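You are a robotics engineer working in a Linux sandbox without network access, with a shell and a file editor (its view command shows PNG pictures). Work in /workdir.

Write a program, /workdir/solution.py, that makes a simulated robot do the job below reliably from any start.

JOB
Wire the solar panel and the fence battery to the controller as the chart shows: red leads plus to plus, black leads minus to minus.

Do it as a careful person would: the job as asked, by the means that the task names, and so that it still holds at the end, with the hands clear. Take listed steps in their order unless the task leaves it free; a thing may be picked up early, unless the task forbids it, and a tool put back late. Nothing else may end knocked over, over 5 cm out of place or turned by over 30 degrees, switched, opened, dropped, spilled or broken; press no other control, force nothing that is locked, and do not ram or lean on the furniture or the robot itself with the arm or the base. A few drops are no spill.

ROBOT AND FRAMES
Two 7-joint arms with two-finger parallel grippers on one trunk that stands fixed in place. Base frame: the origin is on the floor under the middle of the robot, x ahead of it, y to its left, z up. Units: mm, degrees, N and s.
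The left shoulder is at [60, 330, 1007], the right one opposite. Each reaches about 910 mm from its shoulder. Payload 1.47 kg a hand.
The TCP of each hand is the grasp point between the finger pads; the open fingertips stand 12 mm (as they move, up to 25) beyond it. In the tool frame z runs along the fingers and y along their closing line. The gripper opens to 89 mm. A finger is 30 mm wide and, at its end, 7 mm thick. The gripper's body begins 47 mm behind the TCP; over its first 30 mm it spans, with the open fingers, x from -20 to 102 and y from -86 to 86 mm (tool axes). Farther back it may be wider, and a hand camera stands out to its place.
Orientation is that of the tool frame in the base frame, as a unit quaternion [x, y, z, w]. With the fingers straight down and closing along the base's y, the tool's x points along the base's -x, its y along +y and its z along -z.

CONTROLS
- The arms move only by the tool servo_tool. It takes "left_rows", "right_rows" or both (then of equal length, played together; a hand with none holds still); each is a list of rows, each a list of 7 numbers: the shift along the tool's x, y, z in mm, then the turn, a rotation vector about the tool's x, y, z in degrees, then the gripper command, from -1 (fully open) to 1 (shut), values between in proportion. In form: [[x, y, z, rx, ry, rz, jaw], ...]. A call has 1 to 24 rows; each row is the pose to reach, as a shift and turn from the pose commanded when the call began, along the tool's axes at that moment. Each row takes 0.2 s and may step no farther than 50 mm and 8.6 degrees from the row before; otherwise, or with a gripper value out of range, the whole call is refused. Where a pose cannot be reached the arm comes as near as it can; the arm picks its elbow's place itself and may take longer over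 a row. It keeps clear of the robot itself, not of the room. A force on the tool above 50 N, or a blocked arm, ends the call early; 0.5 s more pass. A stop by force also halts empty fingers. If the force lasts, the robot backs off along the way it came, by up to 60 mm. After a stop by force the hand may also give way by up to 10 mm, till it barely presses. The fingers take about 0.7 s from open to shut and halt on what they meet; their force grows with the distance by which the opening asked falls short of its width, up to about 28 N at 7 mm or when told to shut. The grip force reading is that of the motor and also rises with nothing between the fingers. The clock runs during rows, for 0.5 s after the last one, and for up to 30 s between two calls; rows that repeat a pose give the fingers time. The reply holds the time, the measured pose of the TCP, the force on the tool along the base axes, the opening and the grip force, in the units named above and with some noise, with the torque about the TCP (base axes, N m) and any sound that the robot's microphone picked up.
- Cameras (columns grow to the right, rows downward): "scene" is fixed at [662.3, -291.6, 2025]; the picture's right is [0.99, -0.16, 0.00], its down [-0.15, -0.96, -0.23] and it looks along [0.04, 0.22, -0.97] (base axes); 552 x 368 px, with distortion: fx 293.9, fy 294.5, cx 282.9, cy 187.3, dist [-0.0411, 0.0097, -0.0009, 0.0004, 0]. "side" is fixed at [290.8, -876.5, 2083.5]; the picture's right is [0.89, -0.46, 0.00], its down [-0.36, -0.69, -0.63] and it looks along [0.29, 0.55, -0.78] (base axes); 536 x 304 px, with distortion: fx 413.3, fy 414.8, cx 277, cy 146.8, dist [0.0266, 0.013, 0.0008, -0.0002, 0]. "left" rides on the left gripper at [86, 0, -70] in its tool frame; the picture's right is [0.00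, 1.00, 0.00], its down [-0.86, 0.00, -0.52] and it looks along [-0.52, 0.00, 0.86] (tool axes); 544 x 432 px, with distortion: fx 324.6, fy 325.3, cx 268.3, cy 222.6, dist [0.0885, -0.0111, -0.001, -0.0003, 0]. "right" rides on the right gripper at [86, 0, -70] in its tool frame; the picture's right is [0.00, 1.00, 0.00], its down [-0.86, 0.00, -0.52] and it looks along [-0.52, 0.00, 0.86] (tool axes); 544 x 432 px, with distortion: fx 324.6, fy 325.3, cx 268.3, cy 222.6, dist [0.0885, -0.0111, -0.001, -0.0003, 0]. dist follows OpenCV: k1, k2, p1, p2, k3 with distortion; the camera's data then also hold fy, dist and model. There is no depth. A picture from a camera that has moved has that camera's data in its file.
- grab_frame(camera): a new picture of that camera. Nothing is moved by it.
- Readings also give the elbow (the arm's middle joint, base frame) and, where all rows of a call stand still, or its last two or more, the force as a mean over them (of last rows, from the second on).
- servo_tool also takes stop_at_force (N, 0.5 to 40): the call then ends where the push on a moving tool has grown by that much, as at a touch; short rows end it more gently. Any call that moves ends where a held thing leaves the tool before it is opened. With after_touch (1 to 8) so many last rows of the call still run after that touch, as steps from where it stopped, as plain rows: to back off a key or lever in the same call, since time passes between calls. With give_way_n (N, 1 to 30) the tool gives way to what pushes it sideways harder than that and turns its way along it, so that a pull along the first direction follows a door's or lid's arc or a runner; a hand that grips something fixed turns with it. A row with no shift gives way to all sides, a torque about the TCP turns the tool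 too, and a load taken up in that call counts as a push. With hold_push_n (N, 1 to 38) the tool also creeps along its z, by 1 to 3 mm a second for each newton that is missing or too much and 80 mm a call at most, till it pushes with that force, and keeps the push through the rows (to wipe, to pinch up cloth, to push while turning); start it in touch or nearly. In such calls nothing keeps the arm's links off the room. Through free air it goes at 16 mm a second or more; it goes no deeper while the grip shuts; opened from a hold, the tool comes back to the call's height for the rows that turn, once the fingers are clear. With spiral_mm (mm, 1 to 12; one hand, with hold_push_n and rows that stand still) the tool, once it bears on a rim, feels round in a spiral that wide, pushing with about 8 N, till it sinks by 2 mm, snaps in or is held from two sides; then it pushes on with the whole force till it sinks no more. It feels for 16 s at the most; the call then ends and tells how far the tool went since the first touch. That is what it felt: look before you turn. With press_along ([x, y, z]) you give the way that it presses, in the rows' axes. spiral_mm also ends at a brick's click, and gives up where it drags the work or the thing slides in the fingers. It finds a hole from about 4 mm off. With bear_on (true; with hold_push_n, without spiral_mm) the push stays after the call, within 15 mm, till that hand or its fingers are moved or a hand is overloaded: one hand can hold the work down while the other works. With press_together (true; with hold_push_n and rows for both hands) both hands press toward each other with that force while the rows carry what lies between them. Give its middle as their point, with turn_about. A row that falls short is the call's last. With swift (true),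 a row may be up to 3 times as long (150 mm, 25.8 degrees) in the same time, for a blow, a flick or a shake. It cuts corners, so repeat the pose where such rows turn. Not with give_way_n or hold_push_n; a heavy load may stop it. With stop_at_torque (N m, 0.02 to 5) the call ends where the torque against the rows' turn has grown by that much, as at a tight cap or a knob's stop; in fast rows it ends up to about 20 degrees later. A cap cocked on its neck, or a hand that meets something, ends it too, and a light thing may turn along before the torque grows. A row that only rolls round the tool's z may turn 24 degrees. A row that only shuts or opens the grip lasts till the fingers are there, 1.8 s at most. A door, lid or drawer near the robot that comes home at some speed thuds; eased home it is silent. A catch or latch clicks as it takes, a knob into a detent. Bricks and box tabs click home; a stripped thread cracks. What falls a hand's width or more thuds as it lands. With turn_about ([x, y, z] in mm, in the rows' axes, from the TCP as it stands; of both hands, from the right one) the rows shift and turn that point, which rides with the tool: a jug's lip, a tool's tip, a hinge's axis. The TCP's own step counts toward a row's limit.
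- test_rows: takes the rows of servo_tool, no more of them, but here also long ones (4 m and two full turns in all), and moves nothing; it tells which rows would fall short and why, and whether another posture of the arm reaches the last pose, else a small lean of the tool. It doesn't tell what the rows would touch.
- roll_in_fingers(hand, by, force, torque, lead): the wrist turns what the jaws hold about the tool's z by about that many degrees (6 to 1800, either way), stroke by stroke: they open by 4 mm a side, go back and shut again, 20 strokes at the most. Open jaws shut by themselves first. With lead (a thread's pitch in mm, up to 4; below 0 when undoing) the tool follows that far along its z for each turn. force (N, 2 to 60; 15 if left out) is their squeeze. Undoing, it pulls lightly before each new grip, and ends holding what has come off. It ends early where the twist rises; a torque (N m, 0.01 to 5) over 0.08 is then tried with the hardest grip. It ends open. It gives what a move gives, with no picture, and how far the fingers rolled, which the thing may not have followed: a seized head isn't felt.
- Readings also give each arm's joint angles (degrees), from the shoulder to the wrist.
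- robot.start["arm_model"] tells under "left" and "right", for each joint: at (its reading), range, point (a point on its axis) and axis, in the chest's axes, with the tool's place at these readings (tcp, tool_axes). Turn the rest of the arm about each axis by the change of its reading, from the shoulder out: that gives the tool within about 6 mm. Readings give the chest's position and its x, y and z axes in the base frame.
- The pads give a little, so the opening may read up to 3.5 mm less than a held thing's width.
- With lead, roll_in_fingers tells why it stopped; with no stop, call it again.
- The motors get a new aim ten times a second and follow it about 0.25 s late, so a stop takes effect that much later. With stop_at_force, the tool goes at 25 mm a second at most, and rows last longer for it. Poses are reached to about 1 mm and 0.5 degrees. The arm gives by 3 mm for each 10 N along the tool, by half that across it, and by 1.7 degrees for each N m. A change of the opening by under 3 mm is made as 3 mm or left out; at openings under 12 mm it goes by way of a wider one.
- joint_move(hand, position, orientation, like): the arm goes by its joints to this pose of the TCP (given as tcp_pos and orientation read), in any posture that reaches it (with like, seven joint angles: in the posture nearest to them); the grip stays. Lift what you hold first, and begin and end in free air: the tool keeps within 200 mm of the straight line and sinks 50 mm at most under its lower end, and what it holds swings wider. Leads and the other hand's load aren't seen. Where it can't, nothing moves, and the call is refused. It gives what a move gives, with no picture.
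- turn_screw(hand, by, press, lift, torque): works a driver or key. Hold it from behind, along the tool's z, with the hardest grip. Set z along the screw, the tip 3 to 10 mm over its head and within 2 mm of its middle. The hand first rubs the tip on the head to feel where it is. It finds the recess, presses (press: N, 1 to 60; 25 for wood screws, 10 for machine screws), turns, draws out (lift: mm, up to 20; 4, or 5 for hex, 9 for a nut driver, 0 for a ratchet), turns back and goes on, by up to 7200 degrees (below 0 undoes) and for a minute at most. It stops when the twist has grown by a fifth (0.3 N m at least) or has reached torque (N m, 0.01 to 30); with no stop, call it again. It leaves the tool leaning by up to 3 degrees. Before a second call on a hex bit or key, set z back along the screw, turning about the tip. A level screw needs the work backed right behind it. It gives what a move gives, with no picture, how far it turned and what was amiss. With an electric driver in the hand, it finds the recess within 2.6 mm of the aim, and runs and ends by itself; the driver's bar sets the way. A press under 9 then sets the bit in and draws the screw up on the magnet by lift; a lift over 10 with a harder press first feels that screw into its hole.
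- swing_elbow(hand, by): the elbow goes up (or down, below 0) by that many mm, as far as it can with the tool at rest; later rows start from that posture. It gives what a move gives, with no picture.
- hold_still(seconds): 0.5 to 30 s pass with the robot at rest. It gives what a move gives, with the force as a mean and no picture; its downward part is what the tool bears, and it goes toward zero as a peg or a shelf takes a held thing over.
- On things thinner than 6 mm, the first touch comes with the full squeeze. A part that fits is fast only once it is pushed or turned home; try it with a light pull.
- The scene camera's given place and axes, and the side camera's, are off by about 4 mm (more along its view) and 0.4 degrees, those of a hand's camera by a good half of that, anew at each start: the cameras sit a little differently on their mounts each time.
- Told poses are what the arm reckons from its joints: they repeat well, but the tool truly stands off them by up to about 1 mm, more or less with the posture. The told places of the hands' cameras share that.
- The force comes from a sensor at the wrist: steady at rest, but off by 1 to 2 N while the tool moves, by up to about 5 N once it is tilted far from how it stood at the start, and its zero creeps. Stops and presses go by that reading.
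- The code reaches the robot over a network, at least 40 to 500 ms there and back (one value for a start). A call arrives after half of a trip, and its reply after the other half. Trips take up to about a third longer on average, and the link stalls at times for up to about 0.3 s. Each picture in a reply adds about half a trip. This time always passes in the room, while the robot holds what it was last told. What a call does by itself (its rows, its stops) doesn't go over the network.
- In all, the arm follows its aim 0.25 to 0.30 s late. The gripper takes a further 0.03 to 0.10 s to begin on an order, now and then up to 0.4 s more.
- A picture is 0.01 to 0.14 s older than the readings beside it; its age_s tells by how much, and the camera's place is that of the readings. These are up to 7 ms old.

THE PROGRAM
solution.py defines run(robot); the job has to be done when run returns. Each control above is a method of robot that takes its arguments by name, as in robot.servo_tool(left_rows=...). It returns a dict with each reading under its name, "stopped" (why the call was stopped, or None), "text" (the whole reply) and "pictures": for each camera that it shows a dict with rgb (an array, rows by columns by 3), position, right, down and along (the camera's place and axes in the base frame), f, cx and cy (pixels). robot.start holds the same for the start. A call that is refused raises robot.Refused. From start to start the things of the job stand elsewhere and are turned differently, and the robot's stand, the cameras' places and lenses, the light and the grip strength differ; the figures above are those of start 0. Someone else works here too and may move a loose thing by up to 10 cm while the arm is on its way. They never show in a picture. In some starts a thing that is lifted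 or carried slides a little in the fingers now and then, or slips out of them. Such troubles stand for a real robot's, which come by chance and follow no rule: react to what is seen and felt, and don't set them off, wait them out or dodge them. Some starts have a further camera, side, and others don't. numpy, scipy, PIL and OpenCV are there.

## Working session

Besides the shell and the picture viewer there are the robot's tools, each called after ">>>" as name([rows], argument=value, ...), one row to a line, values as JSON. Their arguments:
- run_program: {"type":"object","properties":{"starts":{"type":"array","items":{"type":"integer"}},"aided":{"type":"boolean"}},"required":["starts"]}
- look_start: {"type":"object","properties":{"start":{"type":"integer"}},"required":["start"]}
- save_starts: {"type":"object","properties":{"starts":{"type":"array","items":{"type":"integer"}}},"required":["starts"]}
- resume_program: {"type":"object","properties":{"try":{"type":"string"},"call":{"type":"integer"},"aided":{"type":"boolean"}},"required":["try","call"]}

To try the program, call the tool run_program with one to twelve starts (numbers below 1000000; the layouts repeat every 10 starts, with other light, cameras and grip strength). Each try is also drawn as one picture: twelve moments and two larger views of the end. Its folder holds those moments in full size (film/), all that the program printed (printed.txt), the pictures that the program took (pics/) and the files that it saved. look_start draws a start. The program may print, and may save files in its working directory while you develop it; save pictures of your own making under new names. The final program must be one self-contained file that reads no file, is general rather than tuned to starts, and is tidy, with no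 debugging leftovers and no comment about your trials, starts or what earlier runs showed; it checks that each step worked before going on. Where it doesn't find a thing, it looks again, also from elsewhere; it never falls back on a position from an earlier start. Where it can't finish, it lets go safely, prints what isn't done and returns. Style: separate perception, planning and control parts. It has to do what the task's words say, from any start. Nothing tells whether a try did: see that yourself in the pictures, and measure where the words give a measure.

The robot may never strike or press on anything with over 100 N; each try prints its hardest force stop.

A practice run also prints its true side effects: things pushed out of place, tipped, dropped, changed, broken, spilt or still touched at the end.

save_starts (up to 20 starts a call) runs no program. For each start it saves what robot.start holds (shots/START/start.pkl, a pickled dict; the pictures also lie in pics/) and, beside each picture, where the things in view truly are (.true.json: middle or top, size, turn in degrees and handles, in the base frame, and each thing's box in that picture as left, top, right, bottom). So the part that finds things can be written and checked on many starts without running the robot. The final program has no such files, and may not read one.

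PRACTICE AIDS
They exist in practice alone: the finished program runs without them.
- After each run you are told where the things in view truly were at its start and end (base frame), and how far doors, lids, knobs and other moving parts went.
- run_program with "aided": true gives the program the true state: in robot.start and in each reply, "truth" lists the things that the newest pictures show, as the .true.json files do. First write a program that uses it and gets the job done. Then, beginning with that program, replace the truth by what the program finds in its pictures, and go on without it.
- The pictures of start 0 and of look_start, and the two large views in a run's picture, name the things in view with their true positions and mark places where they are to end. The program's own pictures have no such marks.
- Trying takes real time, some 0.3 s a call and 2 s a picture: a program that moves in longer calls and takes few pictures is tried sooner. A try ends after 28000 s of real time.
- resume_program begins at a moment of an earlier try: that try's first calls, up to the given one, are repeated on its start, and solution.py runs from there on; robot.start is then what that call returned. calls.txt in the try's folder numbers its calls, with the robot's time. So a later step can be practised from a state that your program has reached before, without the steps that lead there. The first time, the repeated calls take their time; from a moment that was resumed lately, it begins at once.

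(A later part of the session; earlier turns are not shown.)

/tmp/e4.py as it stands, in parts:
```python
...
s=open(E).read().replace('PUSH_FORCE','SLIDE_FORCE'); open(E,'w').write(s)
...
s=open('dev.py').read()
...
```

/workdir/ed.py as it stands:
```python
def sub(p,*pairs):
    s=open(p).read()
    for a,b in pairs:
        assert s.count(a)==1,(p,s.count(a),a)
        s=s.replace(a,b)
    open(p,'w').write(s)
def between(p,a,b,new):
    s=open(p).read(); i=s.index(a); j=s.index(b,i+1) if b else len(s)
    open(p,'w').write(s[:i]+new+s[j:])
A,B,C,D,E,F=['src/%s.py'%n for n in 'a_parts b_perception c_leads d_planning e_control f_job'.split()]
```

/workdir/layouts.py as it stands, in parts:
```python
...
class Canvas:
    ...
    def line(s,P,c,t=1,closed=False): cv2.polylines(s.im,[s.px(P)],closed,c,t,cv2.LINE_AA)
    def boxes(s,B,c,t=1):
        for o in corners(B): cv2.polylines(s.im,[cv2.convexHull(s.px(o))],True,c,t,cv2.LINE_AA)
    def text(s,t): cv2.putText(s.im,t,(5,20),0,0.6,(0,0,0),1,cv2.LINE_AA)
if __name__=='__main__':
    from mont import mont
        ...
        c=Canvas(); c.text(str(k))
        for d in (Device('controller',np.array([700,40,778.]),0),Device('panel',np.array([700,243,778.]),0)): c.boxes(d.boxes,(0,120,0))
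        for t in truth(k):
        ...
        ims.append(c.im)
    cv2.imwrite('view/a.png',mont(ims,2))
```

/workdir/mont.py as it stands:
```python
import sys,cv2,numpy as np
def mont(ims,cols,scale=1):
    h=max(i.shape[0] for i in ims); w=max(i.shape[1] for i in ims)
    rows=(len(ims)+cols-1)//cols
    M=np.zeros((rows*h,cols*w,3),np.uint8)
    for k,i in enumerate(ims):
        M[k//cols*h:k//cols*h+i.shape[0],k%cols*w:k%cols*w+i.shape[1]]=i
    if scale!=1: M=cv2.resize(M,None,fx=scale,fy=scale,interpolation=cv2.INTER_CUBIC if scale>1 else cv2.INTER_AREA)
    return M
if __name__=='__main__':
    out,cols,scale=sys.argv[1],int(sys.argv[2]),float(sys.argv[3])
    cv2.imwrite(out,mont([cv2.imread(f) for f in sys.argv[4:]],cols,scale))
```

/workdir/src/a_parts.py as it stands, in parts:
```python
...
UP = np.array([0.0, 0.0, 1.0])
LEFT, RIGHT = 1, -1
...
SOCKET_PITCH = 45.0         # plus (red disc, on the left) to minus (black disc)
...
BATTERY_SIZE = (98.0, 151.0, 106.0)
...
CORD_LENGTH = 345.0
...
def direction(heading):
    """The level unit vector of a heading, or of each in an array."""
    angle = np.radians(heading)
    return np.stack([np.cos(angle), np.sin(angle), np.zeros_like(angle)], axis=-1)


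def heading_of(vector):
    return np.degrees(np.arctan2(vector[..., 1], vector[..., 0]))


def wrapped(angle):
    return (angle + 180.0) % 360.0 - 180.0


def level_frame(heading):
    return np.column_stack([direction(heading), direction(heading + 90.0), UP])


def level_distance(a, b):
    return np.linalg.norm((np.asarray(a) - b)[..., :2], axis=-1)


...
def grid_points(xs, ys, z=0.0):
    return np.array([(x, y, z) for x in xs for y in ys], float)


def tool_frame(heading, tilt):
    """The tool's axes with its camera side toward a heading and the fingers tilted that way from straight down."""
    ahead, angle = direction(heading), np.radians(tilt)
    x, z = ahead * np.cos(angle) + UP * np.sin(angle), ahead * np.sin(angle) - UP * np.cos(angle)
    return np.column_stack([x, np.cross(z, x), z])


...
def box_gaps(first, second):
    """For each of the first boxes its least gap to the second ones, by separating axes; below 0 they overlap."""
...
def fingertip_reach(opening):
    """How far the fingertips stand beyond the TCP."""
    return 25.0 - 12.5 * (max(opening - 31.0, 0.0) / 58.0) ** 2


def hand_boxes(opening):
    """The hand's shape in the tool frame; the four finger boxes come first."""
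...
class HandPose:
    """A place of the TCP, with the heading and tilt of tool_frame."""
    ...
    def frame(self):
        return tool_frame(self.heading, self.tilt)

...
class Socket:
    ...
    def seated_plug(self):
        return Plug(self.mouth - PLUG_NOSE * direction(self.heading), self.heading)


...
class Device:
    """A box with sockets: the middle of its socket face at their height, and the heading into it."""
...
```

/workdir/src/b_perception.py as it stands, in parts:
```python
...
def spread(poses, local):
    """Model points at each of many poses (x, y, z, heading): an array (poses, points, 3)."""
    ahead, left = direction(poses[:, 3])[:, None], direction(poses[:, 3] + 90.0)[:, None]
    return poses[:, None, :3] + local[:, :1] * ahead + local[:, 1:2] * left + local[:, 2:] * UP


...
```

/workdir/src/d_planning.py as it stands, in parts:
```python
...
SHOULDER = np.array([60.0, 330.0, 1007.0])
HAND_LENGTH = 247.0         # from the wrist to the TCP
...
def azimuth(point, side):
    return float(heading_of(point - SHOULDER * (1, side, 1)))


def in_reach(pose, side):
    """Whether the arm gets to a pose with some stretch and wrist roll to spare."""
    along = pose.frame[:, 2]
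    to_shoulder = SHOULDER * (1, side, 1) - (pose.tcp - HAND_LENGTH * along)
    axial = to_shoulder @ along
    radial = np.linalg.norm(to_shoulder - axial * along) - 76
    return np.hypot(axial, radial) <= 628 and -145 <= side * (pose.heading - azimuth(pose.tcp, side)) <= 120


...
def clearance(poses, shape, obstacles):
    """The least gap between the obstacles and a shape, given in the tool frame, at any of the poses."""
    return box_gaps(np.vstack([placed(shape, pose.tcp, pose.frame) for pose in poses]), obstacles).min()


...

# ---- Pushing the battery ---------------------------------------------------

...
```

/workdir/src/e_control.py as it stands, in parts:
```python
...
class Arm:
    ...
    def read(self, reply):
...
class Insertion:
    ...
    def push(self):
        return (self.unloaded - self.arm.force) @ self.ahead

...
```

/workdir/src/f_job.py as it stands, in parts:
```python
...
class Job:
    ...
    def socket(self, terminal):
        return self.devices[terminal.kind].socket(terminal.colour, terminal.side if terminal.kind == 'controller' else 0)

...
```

```bash
cd /workdir && cp -r src old/src_before_return && python - <<'P'
exec(open('ed.py').read())
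sub(A,("    return np.column_stack([x, np.cross(z, x), z])","    return np.stack([x, np.cross(z, x), z], axis=-1)"))
sub(D,("    return float(heading_of(point - SHOULDER * (1, side, 1)))","    return heading_of(point - SHOULDER * (1, side, 1))"),
("""    along = pose.frame[:, 2]
    to_shoulder = SHOULDER * (1, side, 1) - (pose.tcp - HAND_LENGTH * along)
    axial = to_shoulder @ along
    radial = np.linalg.norm(to_shoulder - axial * along) - 76
    return np.hypot(axial, radial) <= 628 and -145 <= side * (pose.heading - azimuth(pose.tcp, side)) <= 120
""","""    along = pose.frame[..., 2]
    to_shoulder = SHOULDER * (1, side, 1) - (pose.tcp - HAND_LENGTH * along)
    axial, radial = (to_shoulder * along).sum(axis=-1), np.linalg.norm(np.cross(to_shoulder, along), axis=-1)
    roll = side * (pose.heading - azimuth(pose.tcp, side))
    return (np.hypot(axial, radial - 76) <= 628) & (-145 <= roll) & (roll <= 120)
"""))
between(D,"# ---- Pushing the battery",None,'''# ---- Sliding the battery ---------------------------------------------------
# A state of the battery is its middle and heading, (x, y, z, heading). A push runs on an arc: it sets out at a turn
# from the battery's heading and bends by so many degrees for each mm.

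ON_FRONT, ON_RIGHT, ON_LEFT = 0.0, 90.0, -90.0
PUSH_BENDS = (0.0, 0.15, -0.15, 0.3, -0.3, 0.45, -0.45)
PUSH_LENGTHS = np.arange(0.0, 181.0, 10.0)
PUSH_EFFORT = 6.0           # what one more push counts for, in mm of faults
MAY_SHIFT, MAY_TURN = 46.0, 27.0    # how far from where it stood the battery may end
BATTERY_OUTLINE = grid_points((-0.5, 0.5), np.linspace(-0.5, 0.5, 7)) * BATTERY_SIZE


def battery_state(battery):
    return np.array([*(battery.face + BATTERY_SIZE[0] / 2 * direction(battery.heading)), battery.heading])


def battery_at(state):
    return Device('battery', state[:3] - BATTERY_SIZE[0] / 2 * direction(state[3]), state[3])


def battery_boxes(states):
    return np.vstack([battery_at(state).boxes for state in states])


def pushed(states, turn, bend, length):
    swing = bend * length
    chord = (length * np.sinc(swing / 360))[..., None] * direction(states[..., 3] + turn + swing / 2)
    return np.concatenate([states[..., :3] + chord, (states[..., 3] + swing)[..., None]], axis=-1)


def push_opening(turn):
    return 80.0 if turn == ON_FRONT else 50.0


def push_pose(states, turn, short=0.0):
    """The right hand's pose with both fingertips on the battery: low on its front, which tips more easily."""
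    to_side, rise, tilt = (BATTERY_SIZE[0] / 2, 2, 28) if turn == ON_FRONT else (BATTERY_SIZE[1] / 2, 28, 12)
    heading = states[..., 3] + turn
    touch = states[..., :3] - (to_side + short) * direction(heading) + rise * UP
    return HandPose(touch - tool_frame(heading, tilt) @ (15, 0, fingertip_reach(push_opening(turn))), heading, tilt)


@dataclass
class Push:
    start: np.ndarray
    turn: float
    bend: float
    length: float

    @property
    def states(self):
        return pushed(self.start, self.turn, self.bend, PUSH_LENGTHS[PUSH_LENGTHS <= self.length])

    def free_length(self, fixed, bench_front):
        """How far it goes with the hand in reach, the battery on the bench and neither meeting a fixed thing."""
        states, shape = self.states, hand_boxes(push_opening(self.turn))
        gaps = box_gaps(battery_boxes(states), fixed)
        for k, state in enumerate(states):
            pose = push_pose(state, self.turn, 0 if k else 12)
            if (gaps[k] < min(5, gaps[0] - 0.5) or state[0] < min(bench_front + 55, self.start[0])
                    or not in_reach(pose, RIGHT) or clearance([pose], shape, fixed) < 6):
                return PUSH_LENGTHS[max(k - 1, 0)]
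        return self.length


class BatteryPlanner:
    """Plans to slide the battery aside for the wiring, where it must be, and to slide it back to its place after."""

    def __init__(self, home, controller, fixed, bench_front):
        self.home, self.controller, self.fixed, self.bench_front = home, controller, fixed, bench_front
        self.socket = controller.socket('black', RIGHT)

    def outline(self, states):
        """Points along the battery's front and back: how far before the controller's last socket, and to its right."""
        local = (self.socket.mouth - spread(states, BATTERY_OUTLINE)) @ level_frame(self.socket.heading)
        return local[..., 0], local[..., 1]

    def cord_needed(self, states):
        """The length of cord from that socket round the battery's left end to its own minus socket."""
        depth, width, _ = BATTERY_SIZE
        start, length = self.socket.mouth - 55 * direction(self.socket.heading), 30.0
        end, *left_corners = spread(states, np.array([
            (-depth / 2 - 55, -SOCKET_PITCH / 2, 0), (-depth / 2, width / 2, 0), (depth / 2, width / 2, 0)])).swapaxes(0, 1)
        for corner in left_corners:
            in_the_way = np.cross(end - start, corner - start)[:, 2] < 0
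            length += in_the_way * level_distance(end, corner)
            end = np.where(in_the_way[:, None], corner, end)
        return length + level_distance(start, end)

    def crowding(self, states):
        """How far each state reaches into the room that the controller's plugs and their cords need."""
        before, right = self.outline(states)
        return np.minimum(56 - before, 16 - right).max(axis=1)

    def wiring_faults(self, states, margin=0.0):
        """How far each state is from leaving room for the hand, and from having its sockets in easy reach."""
        before, right = self.outline(states)
        excesses = (np.minimum(before - 15, 67 - right).max(axis=1), before.max(axis=1) - 118,
                    self.cord_needed(states) - (CORD_LENGTH - 50),
                    np.abs(wrapped(states[:, 3] - self.controller.heading)) - 38)
        return sum(np.maximum(excess + margin, 0) for excess in excesses)

    def resting_faults(self, states, margin=0.0):
        """How far each state is from being in place, with the plugs clear and the cords slack."""
        excesses = (level_distance(states, self.home) - MAY_SHIFT, np.abs(wrapped(states[:, 3] - self.home[3])) - MAY_TURN,
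                    self.crowding(states), self.cord_needed(states) - (CORD_LENGTH - 10))
        return sum(np.maximum(excess + margin, 0) for excess in excesses)

    def return_faults(self, states):
        """The least resting faults of each state, as it is or after one push back."""
        bends, lengths = np.meshgrid(PUSH_BENDS, PUSH_LENGTHS)
        ends = pushed(states[:, None, None], ON_RIGHT, bends, lengths)
        flat, shape = ends.reshape(-1, 4), ends.shape[:3]
        free = in_reach(push_pose(ends, ON_RIGHT, 20), RIGHT) & (self.crowding(flat).reshape(shape) < 0)
        faults = self.resting_faults(flat, 6).reshape(shape) + PUSH_EFFORT * (lengths > 0)
        return np.where(np.logical_and.accumulate(free, axis=1) | (lengths == 0), faults, np.inf).min(axis=(1, 2))

    def pushes_aside(self, battery):
        def cost(states):
            faults = self.wiring_faults(states, 8)
            hopeful = faults < faults.min() + 12
            cells, index = np.unique(np.round(states[hopeful] / 4), axis=0, return_inverse=True)
            faults[hopeful] += 0.5 * self.return_faults(4 * cells)[index.ravel()]
            return np.where(hopeful, faults, faults + 100)

        start = battery_state(battery)
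        return self.cheapest(start, (ON_FRONT, ON_RIGHT, ON_LEFT), cost) if self.wiring_faults(start[None]) else []

    def pushes_back(self, battery):
        start = battery_state(battery)
        if level_distance(start, self.home) <= MAY_SHIFT and abs(wrapped(start[3] - self.home[3])) <= MAY_TURN:
            return []
        return self.cheapest(start, (ON_RIGHT, ON_LEFT), lambda states: 3 * self.resting_faults(states, 6))

    def cheapest(self, start, turns, cost):
        """The one or two pushes that lower a cost of states most for their effort; none if none does."""
        def free_length(state, arc):
            return Push(state, *arc, PUSH_LENGTHS[-1]).free_length(self.fixed, self.bench_front)

        arcs = list(itertools.product(turns, PUSH_BENDS))
        firsts = np.array([(*arc, length) for arc in arcs
                           for length in PUSH_LENGTHS[PUSH_LENGTHS <= free_length(start, arc)]])
        seconds = np.array([(*arc, length) for arc in arcs for length in PUSH_LENGTHS])
        halfway = pushed(start, *firsts.T)
        ends = pushed(halfway[:, None], *seconds.T)
        costs = cost(ends.reshape(-1, 4)).reshape(ends.shape[:2])
        costs += 0.03 * (firsts[:, 2:] + seconds[:, 2]) + PUSH_EFFORT * (seconds[:, 2] > 0)
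        free = {}
        for i, j in zip(*np.unravel_index(np.argsort(costs, axis=None), costs.shape)):
            arc, length = tuple(seconds[j, :2]), seconds[j, 2]
            if length and (i, arc) not in free:
                free[i, arc] = free_length(halfway[i], arc)
            if not length or length <= free[i, arc]:
                return [push for push in (Push(start, *firsts[i]), Push(halfway[i], *arc, length)) if push.length]
''')
P
cat > tpush.py <<'P'
import time,sys
exec(open('layouts.py').read().split("if __name__")[0])
for f in 'b_perception c_leads d_planning'.split(): exec(open('src/%s.py'%f).read())
from mont import mont
C=Device('controller',np.array([700,40,778.]),0);P=Device('panel',np.array([700,243,778.]),0); fixed=np.vstack([C.boxes,P.boxes])
plugs=np.vstack([C.socket(c,RIGHT).seated_plug.boxes for c in ('red','black')])
B=[(653,-105,22),(749,-187,-11),(624,-88,20),(705,-190,-31),(618,-66,36),(647,-150,-26),(774,-178,-1),(775,-166,0),(699,-171,-27),(771,-162,0),(610,-40,-30),(620,-250,30),(840,-200,-10),(760,-290,-35),(600,-100,-38),(630,-130,0),(620,-60,5),(700,-260,25),(610,-200,-10),(680,-130,35)]
ims=[]
f=lambda ps:[(int(p.turn),float(p.bend),int(p.length)) for p in ps]
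for k,(x,y,h) in enumerate(B):
    b=Device('battery',np.array([x,y,778.])-47.5*direction(h),h); home=battery_state(b); t0=time.time()
    pl=BatteryPlanner(home,C,fixed,535); ps=pl.pushes_aside(b); W=ps[-1].states[-1] if ps else home
    rs=BatteryPlanner(home,C,np.vstack([fixed,plugs]),535).pushes_back(battery_at(W)); R=rs[-1].states[-1] if rs else W
    print(k,f(ps),W[[0,1,3]].round(),'wf',pl.wiring_faults(W[None],8).round(),'|',f(rs),R[[0,1,3]].round(),'d %.0f t %.0f crowd %.0f cord %.0f/%.0f'%(level_distance(R,home),R[3]-h,pl.crowding(R[None])[0],pl.cord_needed(W[None])[0],pl.cord_needed(R[None])[0]),'%.1fs'%(time.time()-t0))
    c=Canvas(0.8); c.boxes(np.vstack([fixed,plugs]),(0,120,0)); c.boxes(b.boxes,(0,150,200),2)
    c.boxes(battery_boxes([W]),(255,0,0)); c.boxes(battery_boxes([R]),(255,0,255))
    for p in ps+rs: c.line([push_pose(q,p.turn).tcp for q in p.states],(0,0,255),2)
    im=c.im[90:420,440:850].copy(); cv2.putText(im,str(k),(5,20),0,0.6,(0,0,0)); ims.append(im)
cv2.imwrite('view/a.png',mont(ims,5,0.75))
P
python tpush.py
```

```text
0 [(-90, 0.0, 70)] [ 681. -169.   22.] wf [0.] | [(-90, 0.3, 10), (90, 0.3, 60)] [ 651. -129.   43.] d 25 t 21 crowd -8 cord 233/251 1.9s
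1 [] [ 750. -187.  -11.] wf [0.] | [] [ 750. -187.  -11.] d 0 t 0 crowd -53 cord 185/185 0.0s
2 [(-90, -0.15, 110)] [ 648. -195.    4.] wf [0.] | [(90, 0.45, 80)] [ 619. -122.   40.] d 35 t 20 crowd -19 cord 243/277 2.0s
3 [] [ 706. -191.  -31.] wf [1.] | [] [ 706. -191.  -31.] d 0 t 0 crowd -50 cord 158/158 0.0s
4 [(-90, -0.15, 170)] [ 686. -220.   10.] wf [0.] | [(90, 0.3, 140)] [ 614. -103.   52.] d 39 t 16 crowd -13 cord 263/303 1.4s
5 [(0, -0.15, 50)] [ 692. -175.  -34.] wf [7.] | [] [ 692. -175.  -34.] d 50 t -8 crowd -34 cord 145/145 1.8s
6 [] [ 775. -178.   -1.] wf [0.] | [] [ 775. -178.   -1.] d 0 t 0 crowd -51 cord 196/196 0.0s
7 [] [ 776. -166.    0.] wf [0.] | [] [ 776. -166.    0.] d 0 t 0 crowd -39 cord 186/186 0.0s
8 [] [ 700. -172.  -27.] wf [5.] | [] [ 700. -172.  -27.] d 0 t 0 crowd -31 cord 149/149 0.0s
9 [] [ 772. -162.    0.] wf [0.] | [] [ 772. -162.    0.] d 0 t 0 crowd -35 cord 181/181 0.0s
10 [] [611. -41. -30.] wf [182.] | [] [611. -41. -30.] d 0 t 0 crowd 47 cord 299/299 0.3s
11 [(0, -0.45, 40)] [ 658. -235.   12.] wf [1.] | [] [ 658. -235.   12.] d 40 t -18 crowd -100 cord 288/288 3.5s
12 [] [ 841. -200.  -10.] wf [0.] | [] [ 841. -200.  -10.] d 0 t 0 crowd -66 cord 222/222 0.0s
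13 [] [ 761. -291.  -35.] wf [5.] | [] [ 761. -291.  -35.] d 0 t 0 crowd -150 cord 245/245 0.0s
14 [(0, -0.45, 20), (0, 0.15, 100)] [ 693. -178.  -32.] wf [4.] | [(90, 0.45, 10)] [ 698. -169.  -28.] d 118 t 10 crowd -29 cord 149/147 0.5s
15 [(-90, 0.0, 60), (0, 0.0, 10)] [ 642. -190.    0.] wf [0.] | [(90, 0.15, 30)] [ 640. -160.    4.] d 31 t 4 crowd -30 cord 238/222 1.7s
16 [(-90, 0.15, 160)] [ 668. -212.   29.] wf [3.] | [(90, 0.0, 120), (90, -0.3, 20)] [601. -89.  23.] d 35 t 18 crowd -8 cord 288/285 1.4s
17 [(0, -0.3, 40)] [ 739. -246.   13.] wf [0.] | [] [ 739. -246.   13.] d 40 t -12 crowd -111 cord 287/287 3.8s
18 [(0, 0.3, 30)] [ 641. -203.   -1.] wf [0.] | [] [ 641. -203.   -1.] d 30 t 9 crowd -76 cord 248/248 3.5s
19 [(-90, -0.15, 30)] [ 697. -154.   30.] wf [0.] | [] [ 697. -154.   30.] d 30 t -4 crowd -13 cord 226/226 2.3s
```

View /workdir/view/a.png

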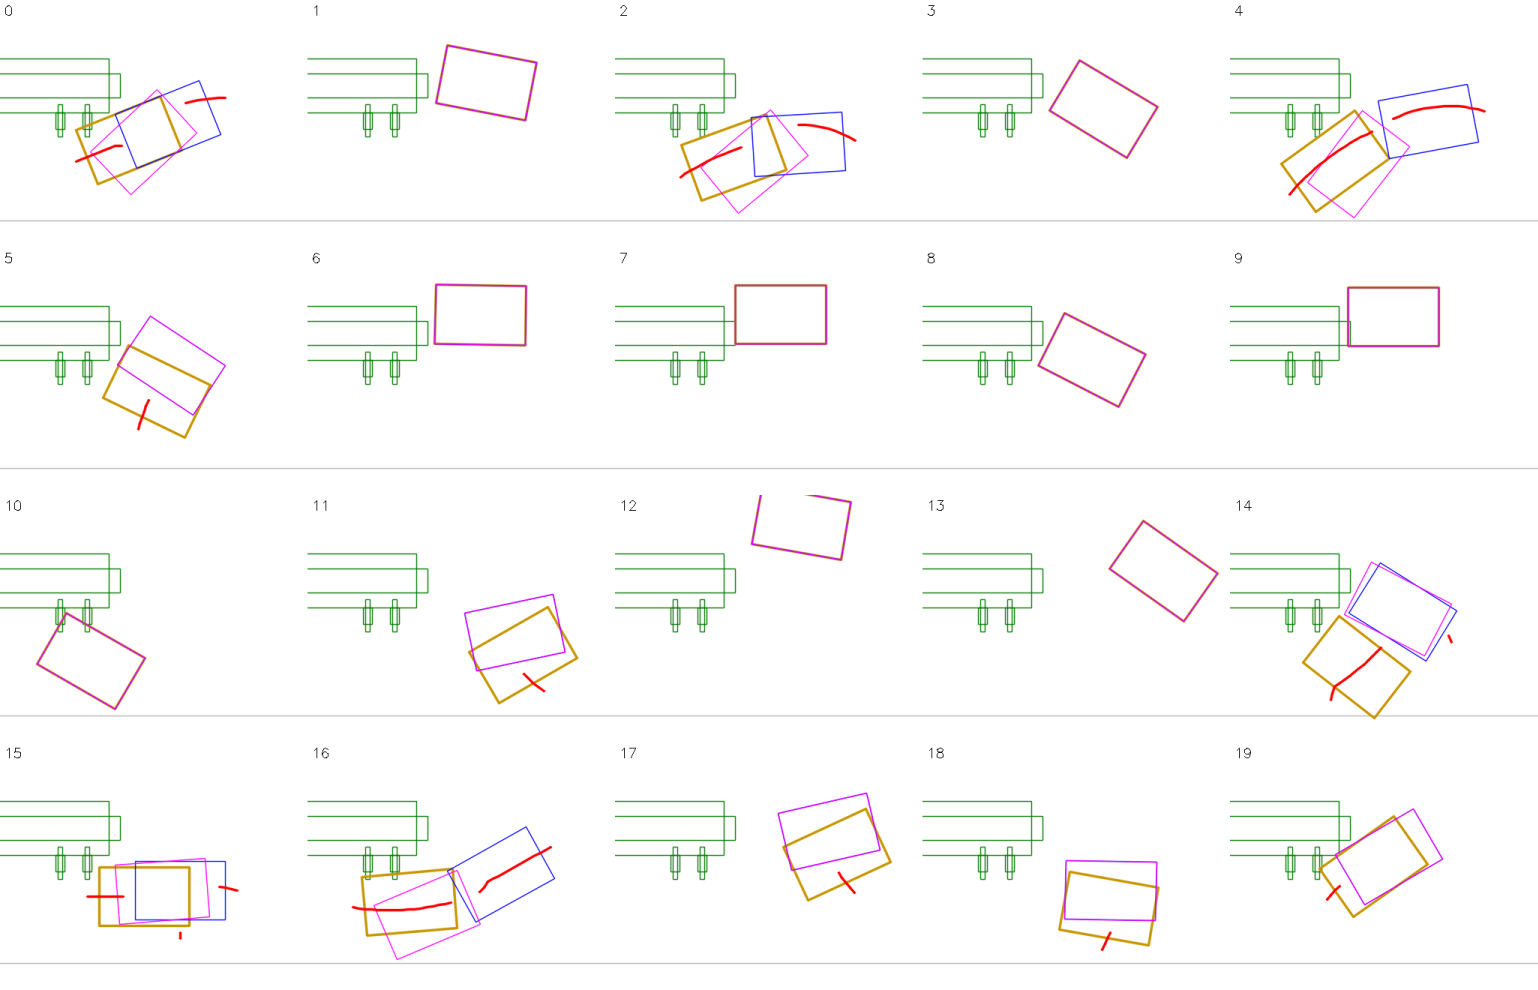

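```bash
cd /workdir && python - <<'P'
exec(open('ed.py').read())
between(D,"# ---- Sliding the battery",None,'''# ---- Sliding the battery ---------------------------------------------------
# A state of the battery is its middle and heading, (x, y, z, heading). A push runs on an arc: it sets out at a turn
# from the battery's heading and bends by so many degrees for each mm.

ON_FRONT, ON_RIGHT, ON_BACK, ON_LEFT = 0.0, 90.0, 180.0, 270.0
PUSH_STANCES = {    # the height of the touch over the sockets, the hand's tilt and its opening
    ON_FRONT: (2, 28, 80), ON_RIGHT: (28, 12, 50), ON_BACK: (22, -6, 80), ON_LEFT: (28, -12, 50)}
PUSH_BENDS = (0.0, 0.15, -0.15, 0.3, -0.3, 0.45, -0.45)
PUSH_LENGTHS = np.arange(0.0, 181.0, 10.0)
MAY_SHIFT, MAY_TURN = 46.0, 27.0    # how far from where it stood the battery may end
BATTERY_OUTLINE = BATTERY_SIZE * np.vstack([grid_points((-0.5, 0.5), (-0.5, 0, 0.17, 0.33)),
                                            grid_points(np.linspace(-0.5, 0.5, 7), (0.5,))])


def battery_state(battery):
    return np.array([*(battery.face + BATTERY_SIZE[0] / 2 * direction(battery.heading)), battery.heading])


def battery_at(state):
    return Device('battery', state[:3] - BATTERY_SIZE[0] / 2 * direction(state[3]), state[3])


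def battery_boxes(states):
    return np.vstack([battery_at(state).boxes for state in states])


def pushed(states, turn, bend, length):
    swing = bend * length
    chord = (length * np.sinc(swing / 360))[..., None] * direction(states[..., 3] + turn + swing / 2)
    return np.concatenate([states[..., :3] + chord, (states[..., 3] + swing)[..., None]], axis=-1)


def push_pose(states, turn, short=0.0):
    """The right hand's pose with the front or rear edges of both fingertips on a side of the battery, or short of it."""
    rise, tilt, opening = PUSH_STANCES[turn]
    heading, to_side = states[..., 3] + turn % 180, BATTERY_SIZE[turn % 180 > 0] / 2
    touch = states[..., :3] - (to_side + short) * direction(states[..., 3] + turn) + rise * UP
    return HandPose(touch - tool_frame(heading, tilt) @ (15 * np.sign(tilt), 0, fingertip_reach(opening)), heading, tilt)


def push_effort(turn, length):
    return (length > 0) * (8 + 6 * (turn == ON_BACK)) + 0.03 * length


def penalty(excesses):
    """What a state costs whose measures exceed their limits by so much, or come near to them."""
    return sum(np.maximum(excess + 8, 0) + 3 * np.maximum(excess, 0) for excess in excesses)


@dataclass
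class Push:
    start: np.ndarray
    turn: float
    bend: float
    length: float

    @property
    def states(self):
        return pushed(self.start, self.turn, self.bend, PUSH_LENGTHS[PUSH_LENGTHS <= self.length])

    @property
    def opening(self):
        return PUSH_STANCES[self.turn][2]


class BatteryPlanner:
    """Plans to slide the battery aside for the wiring, where it is in the way, and back to its place afterward."""

    def __init__(self, home, controller, fixed, bench_front):
        self.home, self.fixed, self.bench_front = home, fixed, bench_front
        self.socket = controller.socket('black', RIGHT)

    def outline(self, states):
        """Points round the battery: how far before the controller's last socket they lie, and how far to its right."""
        local = (self.socket.mouth - spread(states, BATTERY_OUTLINE)) @ level_frame(self.socket.heading)
        return local[..., 0], local[..., 1]

    def cord_needed(self, states):
        """The length of cord from that socket round the battery's left end to its own minus socket."""
        depth, width, _ = BATTERY_SIZE
        marks = np.array([(-depth / 2 - 55, -SOCKET_PITCH / 2, 0), (-depth / 2, width / 2, 0), (depth / 2, width / 2, 0)])
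        end, *left_corners = spread(states, marks).swapaxes(0, 1)
        start, length = self.socket.mouth - 55 * direction(self.socket.heading), 30.0
        for corner in left_corners:
            in_the_way = np.cross(end - start, corner - start)[:, 2] < 0
            length += in_the_way * level_distance(end, corner)
            end = np.where(in_the_way[:, None], corner, end)
        return length + level_distance(start, end)

    def crowding(self, states):
        """How far each state reaches into the room that the controller's plugs and their cords need."""
        before, right = self.outline(states)
        return np.minimum(56 - before, 16 - right).max(axis=1)

    def wiring_excesses(self, states):
        """For the wiring it has to leave room for the hand and before itself, in a cord's reach and facing the robot."""
        before, right = self.outline(states)
        return [np.minimum(before - 15, 67 - right).max(axis=1), before.max(axis=1) - 118,
                self.cord_needed(states) - (CORD_LENGTH - 50), np.abs(wrapped(states[:, 3] - self.socket.heading + 6)) - 46]

    def resting_excesses(self, states):
        """In the end it has to stand in its place, clear of the controller's plugs and with the cords slack."""
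        return [level_distance(states, self.home) - MAY_SHIFT, np.abs(wrapped(states[:, 3] - self.home[3])) - MAY_TURN,
                self.crowding(states), self.cord_needed(states) - (CORD_LENGTH - 10)]

    def return_costs(self, states, turn):
        """For each state, the least cost of bringing it to rest with at most one push on a side."""
        bends, lengths = np.meshgrid(PUSH_BENDS, PUSH_LENGTHS)
        ends = pushed(states[:, None, None], turn, bends, lengths)
        excesses = np.reshape(self.resting_excesses(ends.reshape(-1, 4)), (-1, *ends.shape[:3]))
        free = np.logical_and.accumulate(in_reach(push_pose(ends, turn, 20), RIGHT) & (excesses[2] < 0), axis=1)
        return np.where(free | (lengths == 0), penalty(excesses) + push_effort(turn, lengths), np.inf).min(axis=(1, 2))

    def pushes_aside(self, battery):
        def cost(states):
            costs = penalty(self.wiring_excesses(states))
            hopeful = costs < costs.min() + 16
            cells, index = np.unique(np.round(states[hopeful] / 5), axis=0, return_inverse=True)
            back = np.minimum(self.return_costs(5 * cells, ON_RIGHT), self.return_costs(5 * cells, ON_BACK))
            costs[hopeful] += np.minimum(back, 300)[index.ravel()] - 300
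            return costs

        start = battery_state(battery)
        return self.cheapest(start, PUSH_STANCES, cost) if np.max(self.wiring_excesses(start[None])) > 0 else []

    def pushes_back(self, battery):
        start = battery_state(battery)
        if np.max(self.resting_excesses(start[None])[:2]) <= 0:
            return []
        return self.cheapest(start, (ON_RIGHT, ON_BACK, ON_LEFT), lambda states: penalty(self.resting_excesses(states)))

    def free_length(self, start, turn, bend):
        """How far a push can go with the hand in reach, the battery on the bench and neither meeting a fixed thing."""
        push = Push(start, turn, bend, PUSH_LENGTHS[-1])
        gaps, shape = box_gaps(battery_boxes(push.states), self.fixed), hand_boxes(push.opening)
        for k, state in enumerate(push.states):
            pose = push_pose(state, turn, 0 if k else 12)
            if (gaps[k] < min(5, gaps[0] - 0.5) or state[0] < min(self.bench_front + 55, start[0])
                    or not in_reach(pose, RIGHT) or clearance([pose], shape, self.fixed) < 6):
                return PUSH_LENGTHS[max(k - 1, 0)]
        return push.length

    def cheapest(self, start, turns, cost):
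        """The one or two pushes that lower a cost of states most for their effort; none if none is worth it."""
        arcs = list(itertools.product(turns, PUSH_BENDS))
        firsts = np.array([(*arc, length) for arc in arcs
                           for length in PUSH_LENGTHS[PUSH_LENGTHS <= self.free_length(start, *arc)]])
        seconds = np.array([(*arc, length) for arc in arcs for length in PUSH_LENGTHS])
        halfway = pushed(start, *firsts.T)
        ends = pushed(halfway[:, None], *seconds.T)
        costs = cost(ends.reshape(-1, 4)).reshape(ends.shape[:2])
        costs += push_effort(firsts[:, :1], firsts[:, 2:]) + push_effort(seconds[:, 0], seconds[:, 2])
        free = {}
        for i, j in zip(*np.unravel_index(np.argsort(costs, axis=None), costs.shape)):
            turn, bend, length = seconds[j]
            if length and (i, turn, bend) not in free:
                free[i, turn, bend] = self.free_length(halfway[i], turn, bend)
            if not length or length <= free[i, turn, bend]:
                return [push for push in (Push(start, *firsts[i]), Push(halfway[i], *seconds[j])) if push.length]
''')
sub(D,("BATTERY_SIZE[turn % 180 > 0] / 2","BATTERY_SIZE[1 if turn % 180 else 0] / 2"))
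sub('tpush.py',("pl.wiring_faults(W[None],8).round()","np.ravel(pl.wiring_excesses(W[None])).round()"))
P
python tpush.py
```

```text
0 [(270, 0.0, 100)] [ 692. -197.   22.] wf [-13. -36. -39. -18.] | [(90, 0.3, 70)] [ 654. -138.   43.] d 34 t 21 crowd -5 cord 256/255 2.4s
1 [] [ 750. -187.  -11.] wf [ -27. -106. -110.  -41.] | [] [ 750. -187.  -11.] d 0 t 0 crowd -53 cord 185/185 0.0s
2 [(270, 0.0, 120)] [ 666. -200.   20.] wf [-11. -13. -31. -20.] | [(90, 0.15, 100)] [ 620. -112.   35.] d 25 t 15 crowd -12 cord 264/271 2.8s
3 [] [ 706. -191.  -31.] wf [ -18.  -43. -137.  -21.] | [] [ 706. -191.  -31.] d 0 t 0 crowd -50 cord 158/158 0.0s
4 [(270, -0.15, 170)] [ 686. -220.   10.] wf [-35. -42. -32. -30.] | [(90, 0.3, 140)] [ 614. -103.   52.] d 39 t 16 crowd -13 cord 263/303 2.0s
5 [(0, -0.3, 40)] [ 682. -172.  -38.] wf [  -0.  -15. -157.  -14.] | [] [ 682. -172.  -38.] d 40 t -12 crowd -31 cord 138/138 3.0s
6 [] [ 775. -178.   -1.] wf [ -42. -143.  -99.  -41.] | [] [ 775. -178.   -1.] d 0 t 0 crowd -51 cord 196/196 0.0s
7 [] [ 776. -166.    0.] wf [ -42. -146. -109.  -40.] | [] [ 776. -166.    0.] d 0 t 0 crowd -39 cord 186/186 0.0s
8 [] [ 700. -172.  -27.] wf [  -3.  -40. -146.  -25.] | [] [ 700. -172.  -27.] d 0 t 0 crowd -31 cord 149/149 0.0s
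9 [] [ 772. -162.    0.] wf [ -38. -142. -114.  -40.] | [] [ 772. -162.    0.] d 0 t 0 crowd -35 cord 181/181 0.0s
10 [] [611. -41. -30.] wf [103.  51.   4. -22.] | [] [611. -41. -30.] d 0 t 0 crowd 47 cord 299/299 0.5s
11 [(0, -0.45, 40)] [ 658. -235.   12.] wf [-49. -13.  -7. -28.] | [] [ 658. -235.   12.] d 40 t -18 crowd -100 cord 288/288 4.6s
12 [] [ 841. -200.  -10.] wf [-108. -198.  -73.  -42.] | [] [ 841. -200.  -10.] d 0 t 0 crowd -66 cord 222/222 0.0s
13 [] [ 761. -291.  -35.] wf [-99. -96. -50. -17.] | [] [ 761. -291.  -35.] d 0 t 0 crowd -150 cord 245/245 0.0s
14 [(0, -0.45, 60), (0, 0.3, 70)] [ 679. -204.  -44.] wf [ -14.   -9. -138.   -8.] | [(180, 0.0, 100)] [ 607. -135.  -44.] d 34 t -6 crowd -8 cord 157/166 0.7s
15 [(270, 0.0, 60)] [ 632. -190.    0.] wf [-12.  -0. -51. -40.] | [(90, -0.3, 30)] [ 634. -160.   -9.] d 30 t -9 crowd -31 cord 244/207 2.9s
16 [(270, 0.15, 160)] [ 668. -212.   29.] wf [-20.  -6.  -7. -11.] | [(90, 0.0, 140)] [600. -89.  29.] d 36 t 24 crowd -14 cord 288/293 2.3s
17 [(0, -0.45, 30)] [ 730. -250.   12.] wf [-67. -85.  -7. -28.] | [] [ 730. -250.   12.] d 30 t -14 crowd -115 cord 288/288 5.4s
18 [(0, 0.3, 30)] [ 641. -203.   -1.] wf [-25.  -9. -47. -41.] | [] [ 641. -203.   -1.] d 30 t 9 crowd -76 cord 248/248 5.4s
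19 [(270, -0.45, 20), (270, 0.3, 30)] [ 707. -172.   35.] wf [  1. -41. -47.  -5.] | [] [ 707. -172.   35.] d 50 t 0 crowd -31 cord 248/248 3.5s
```

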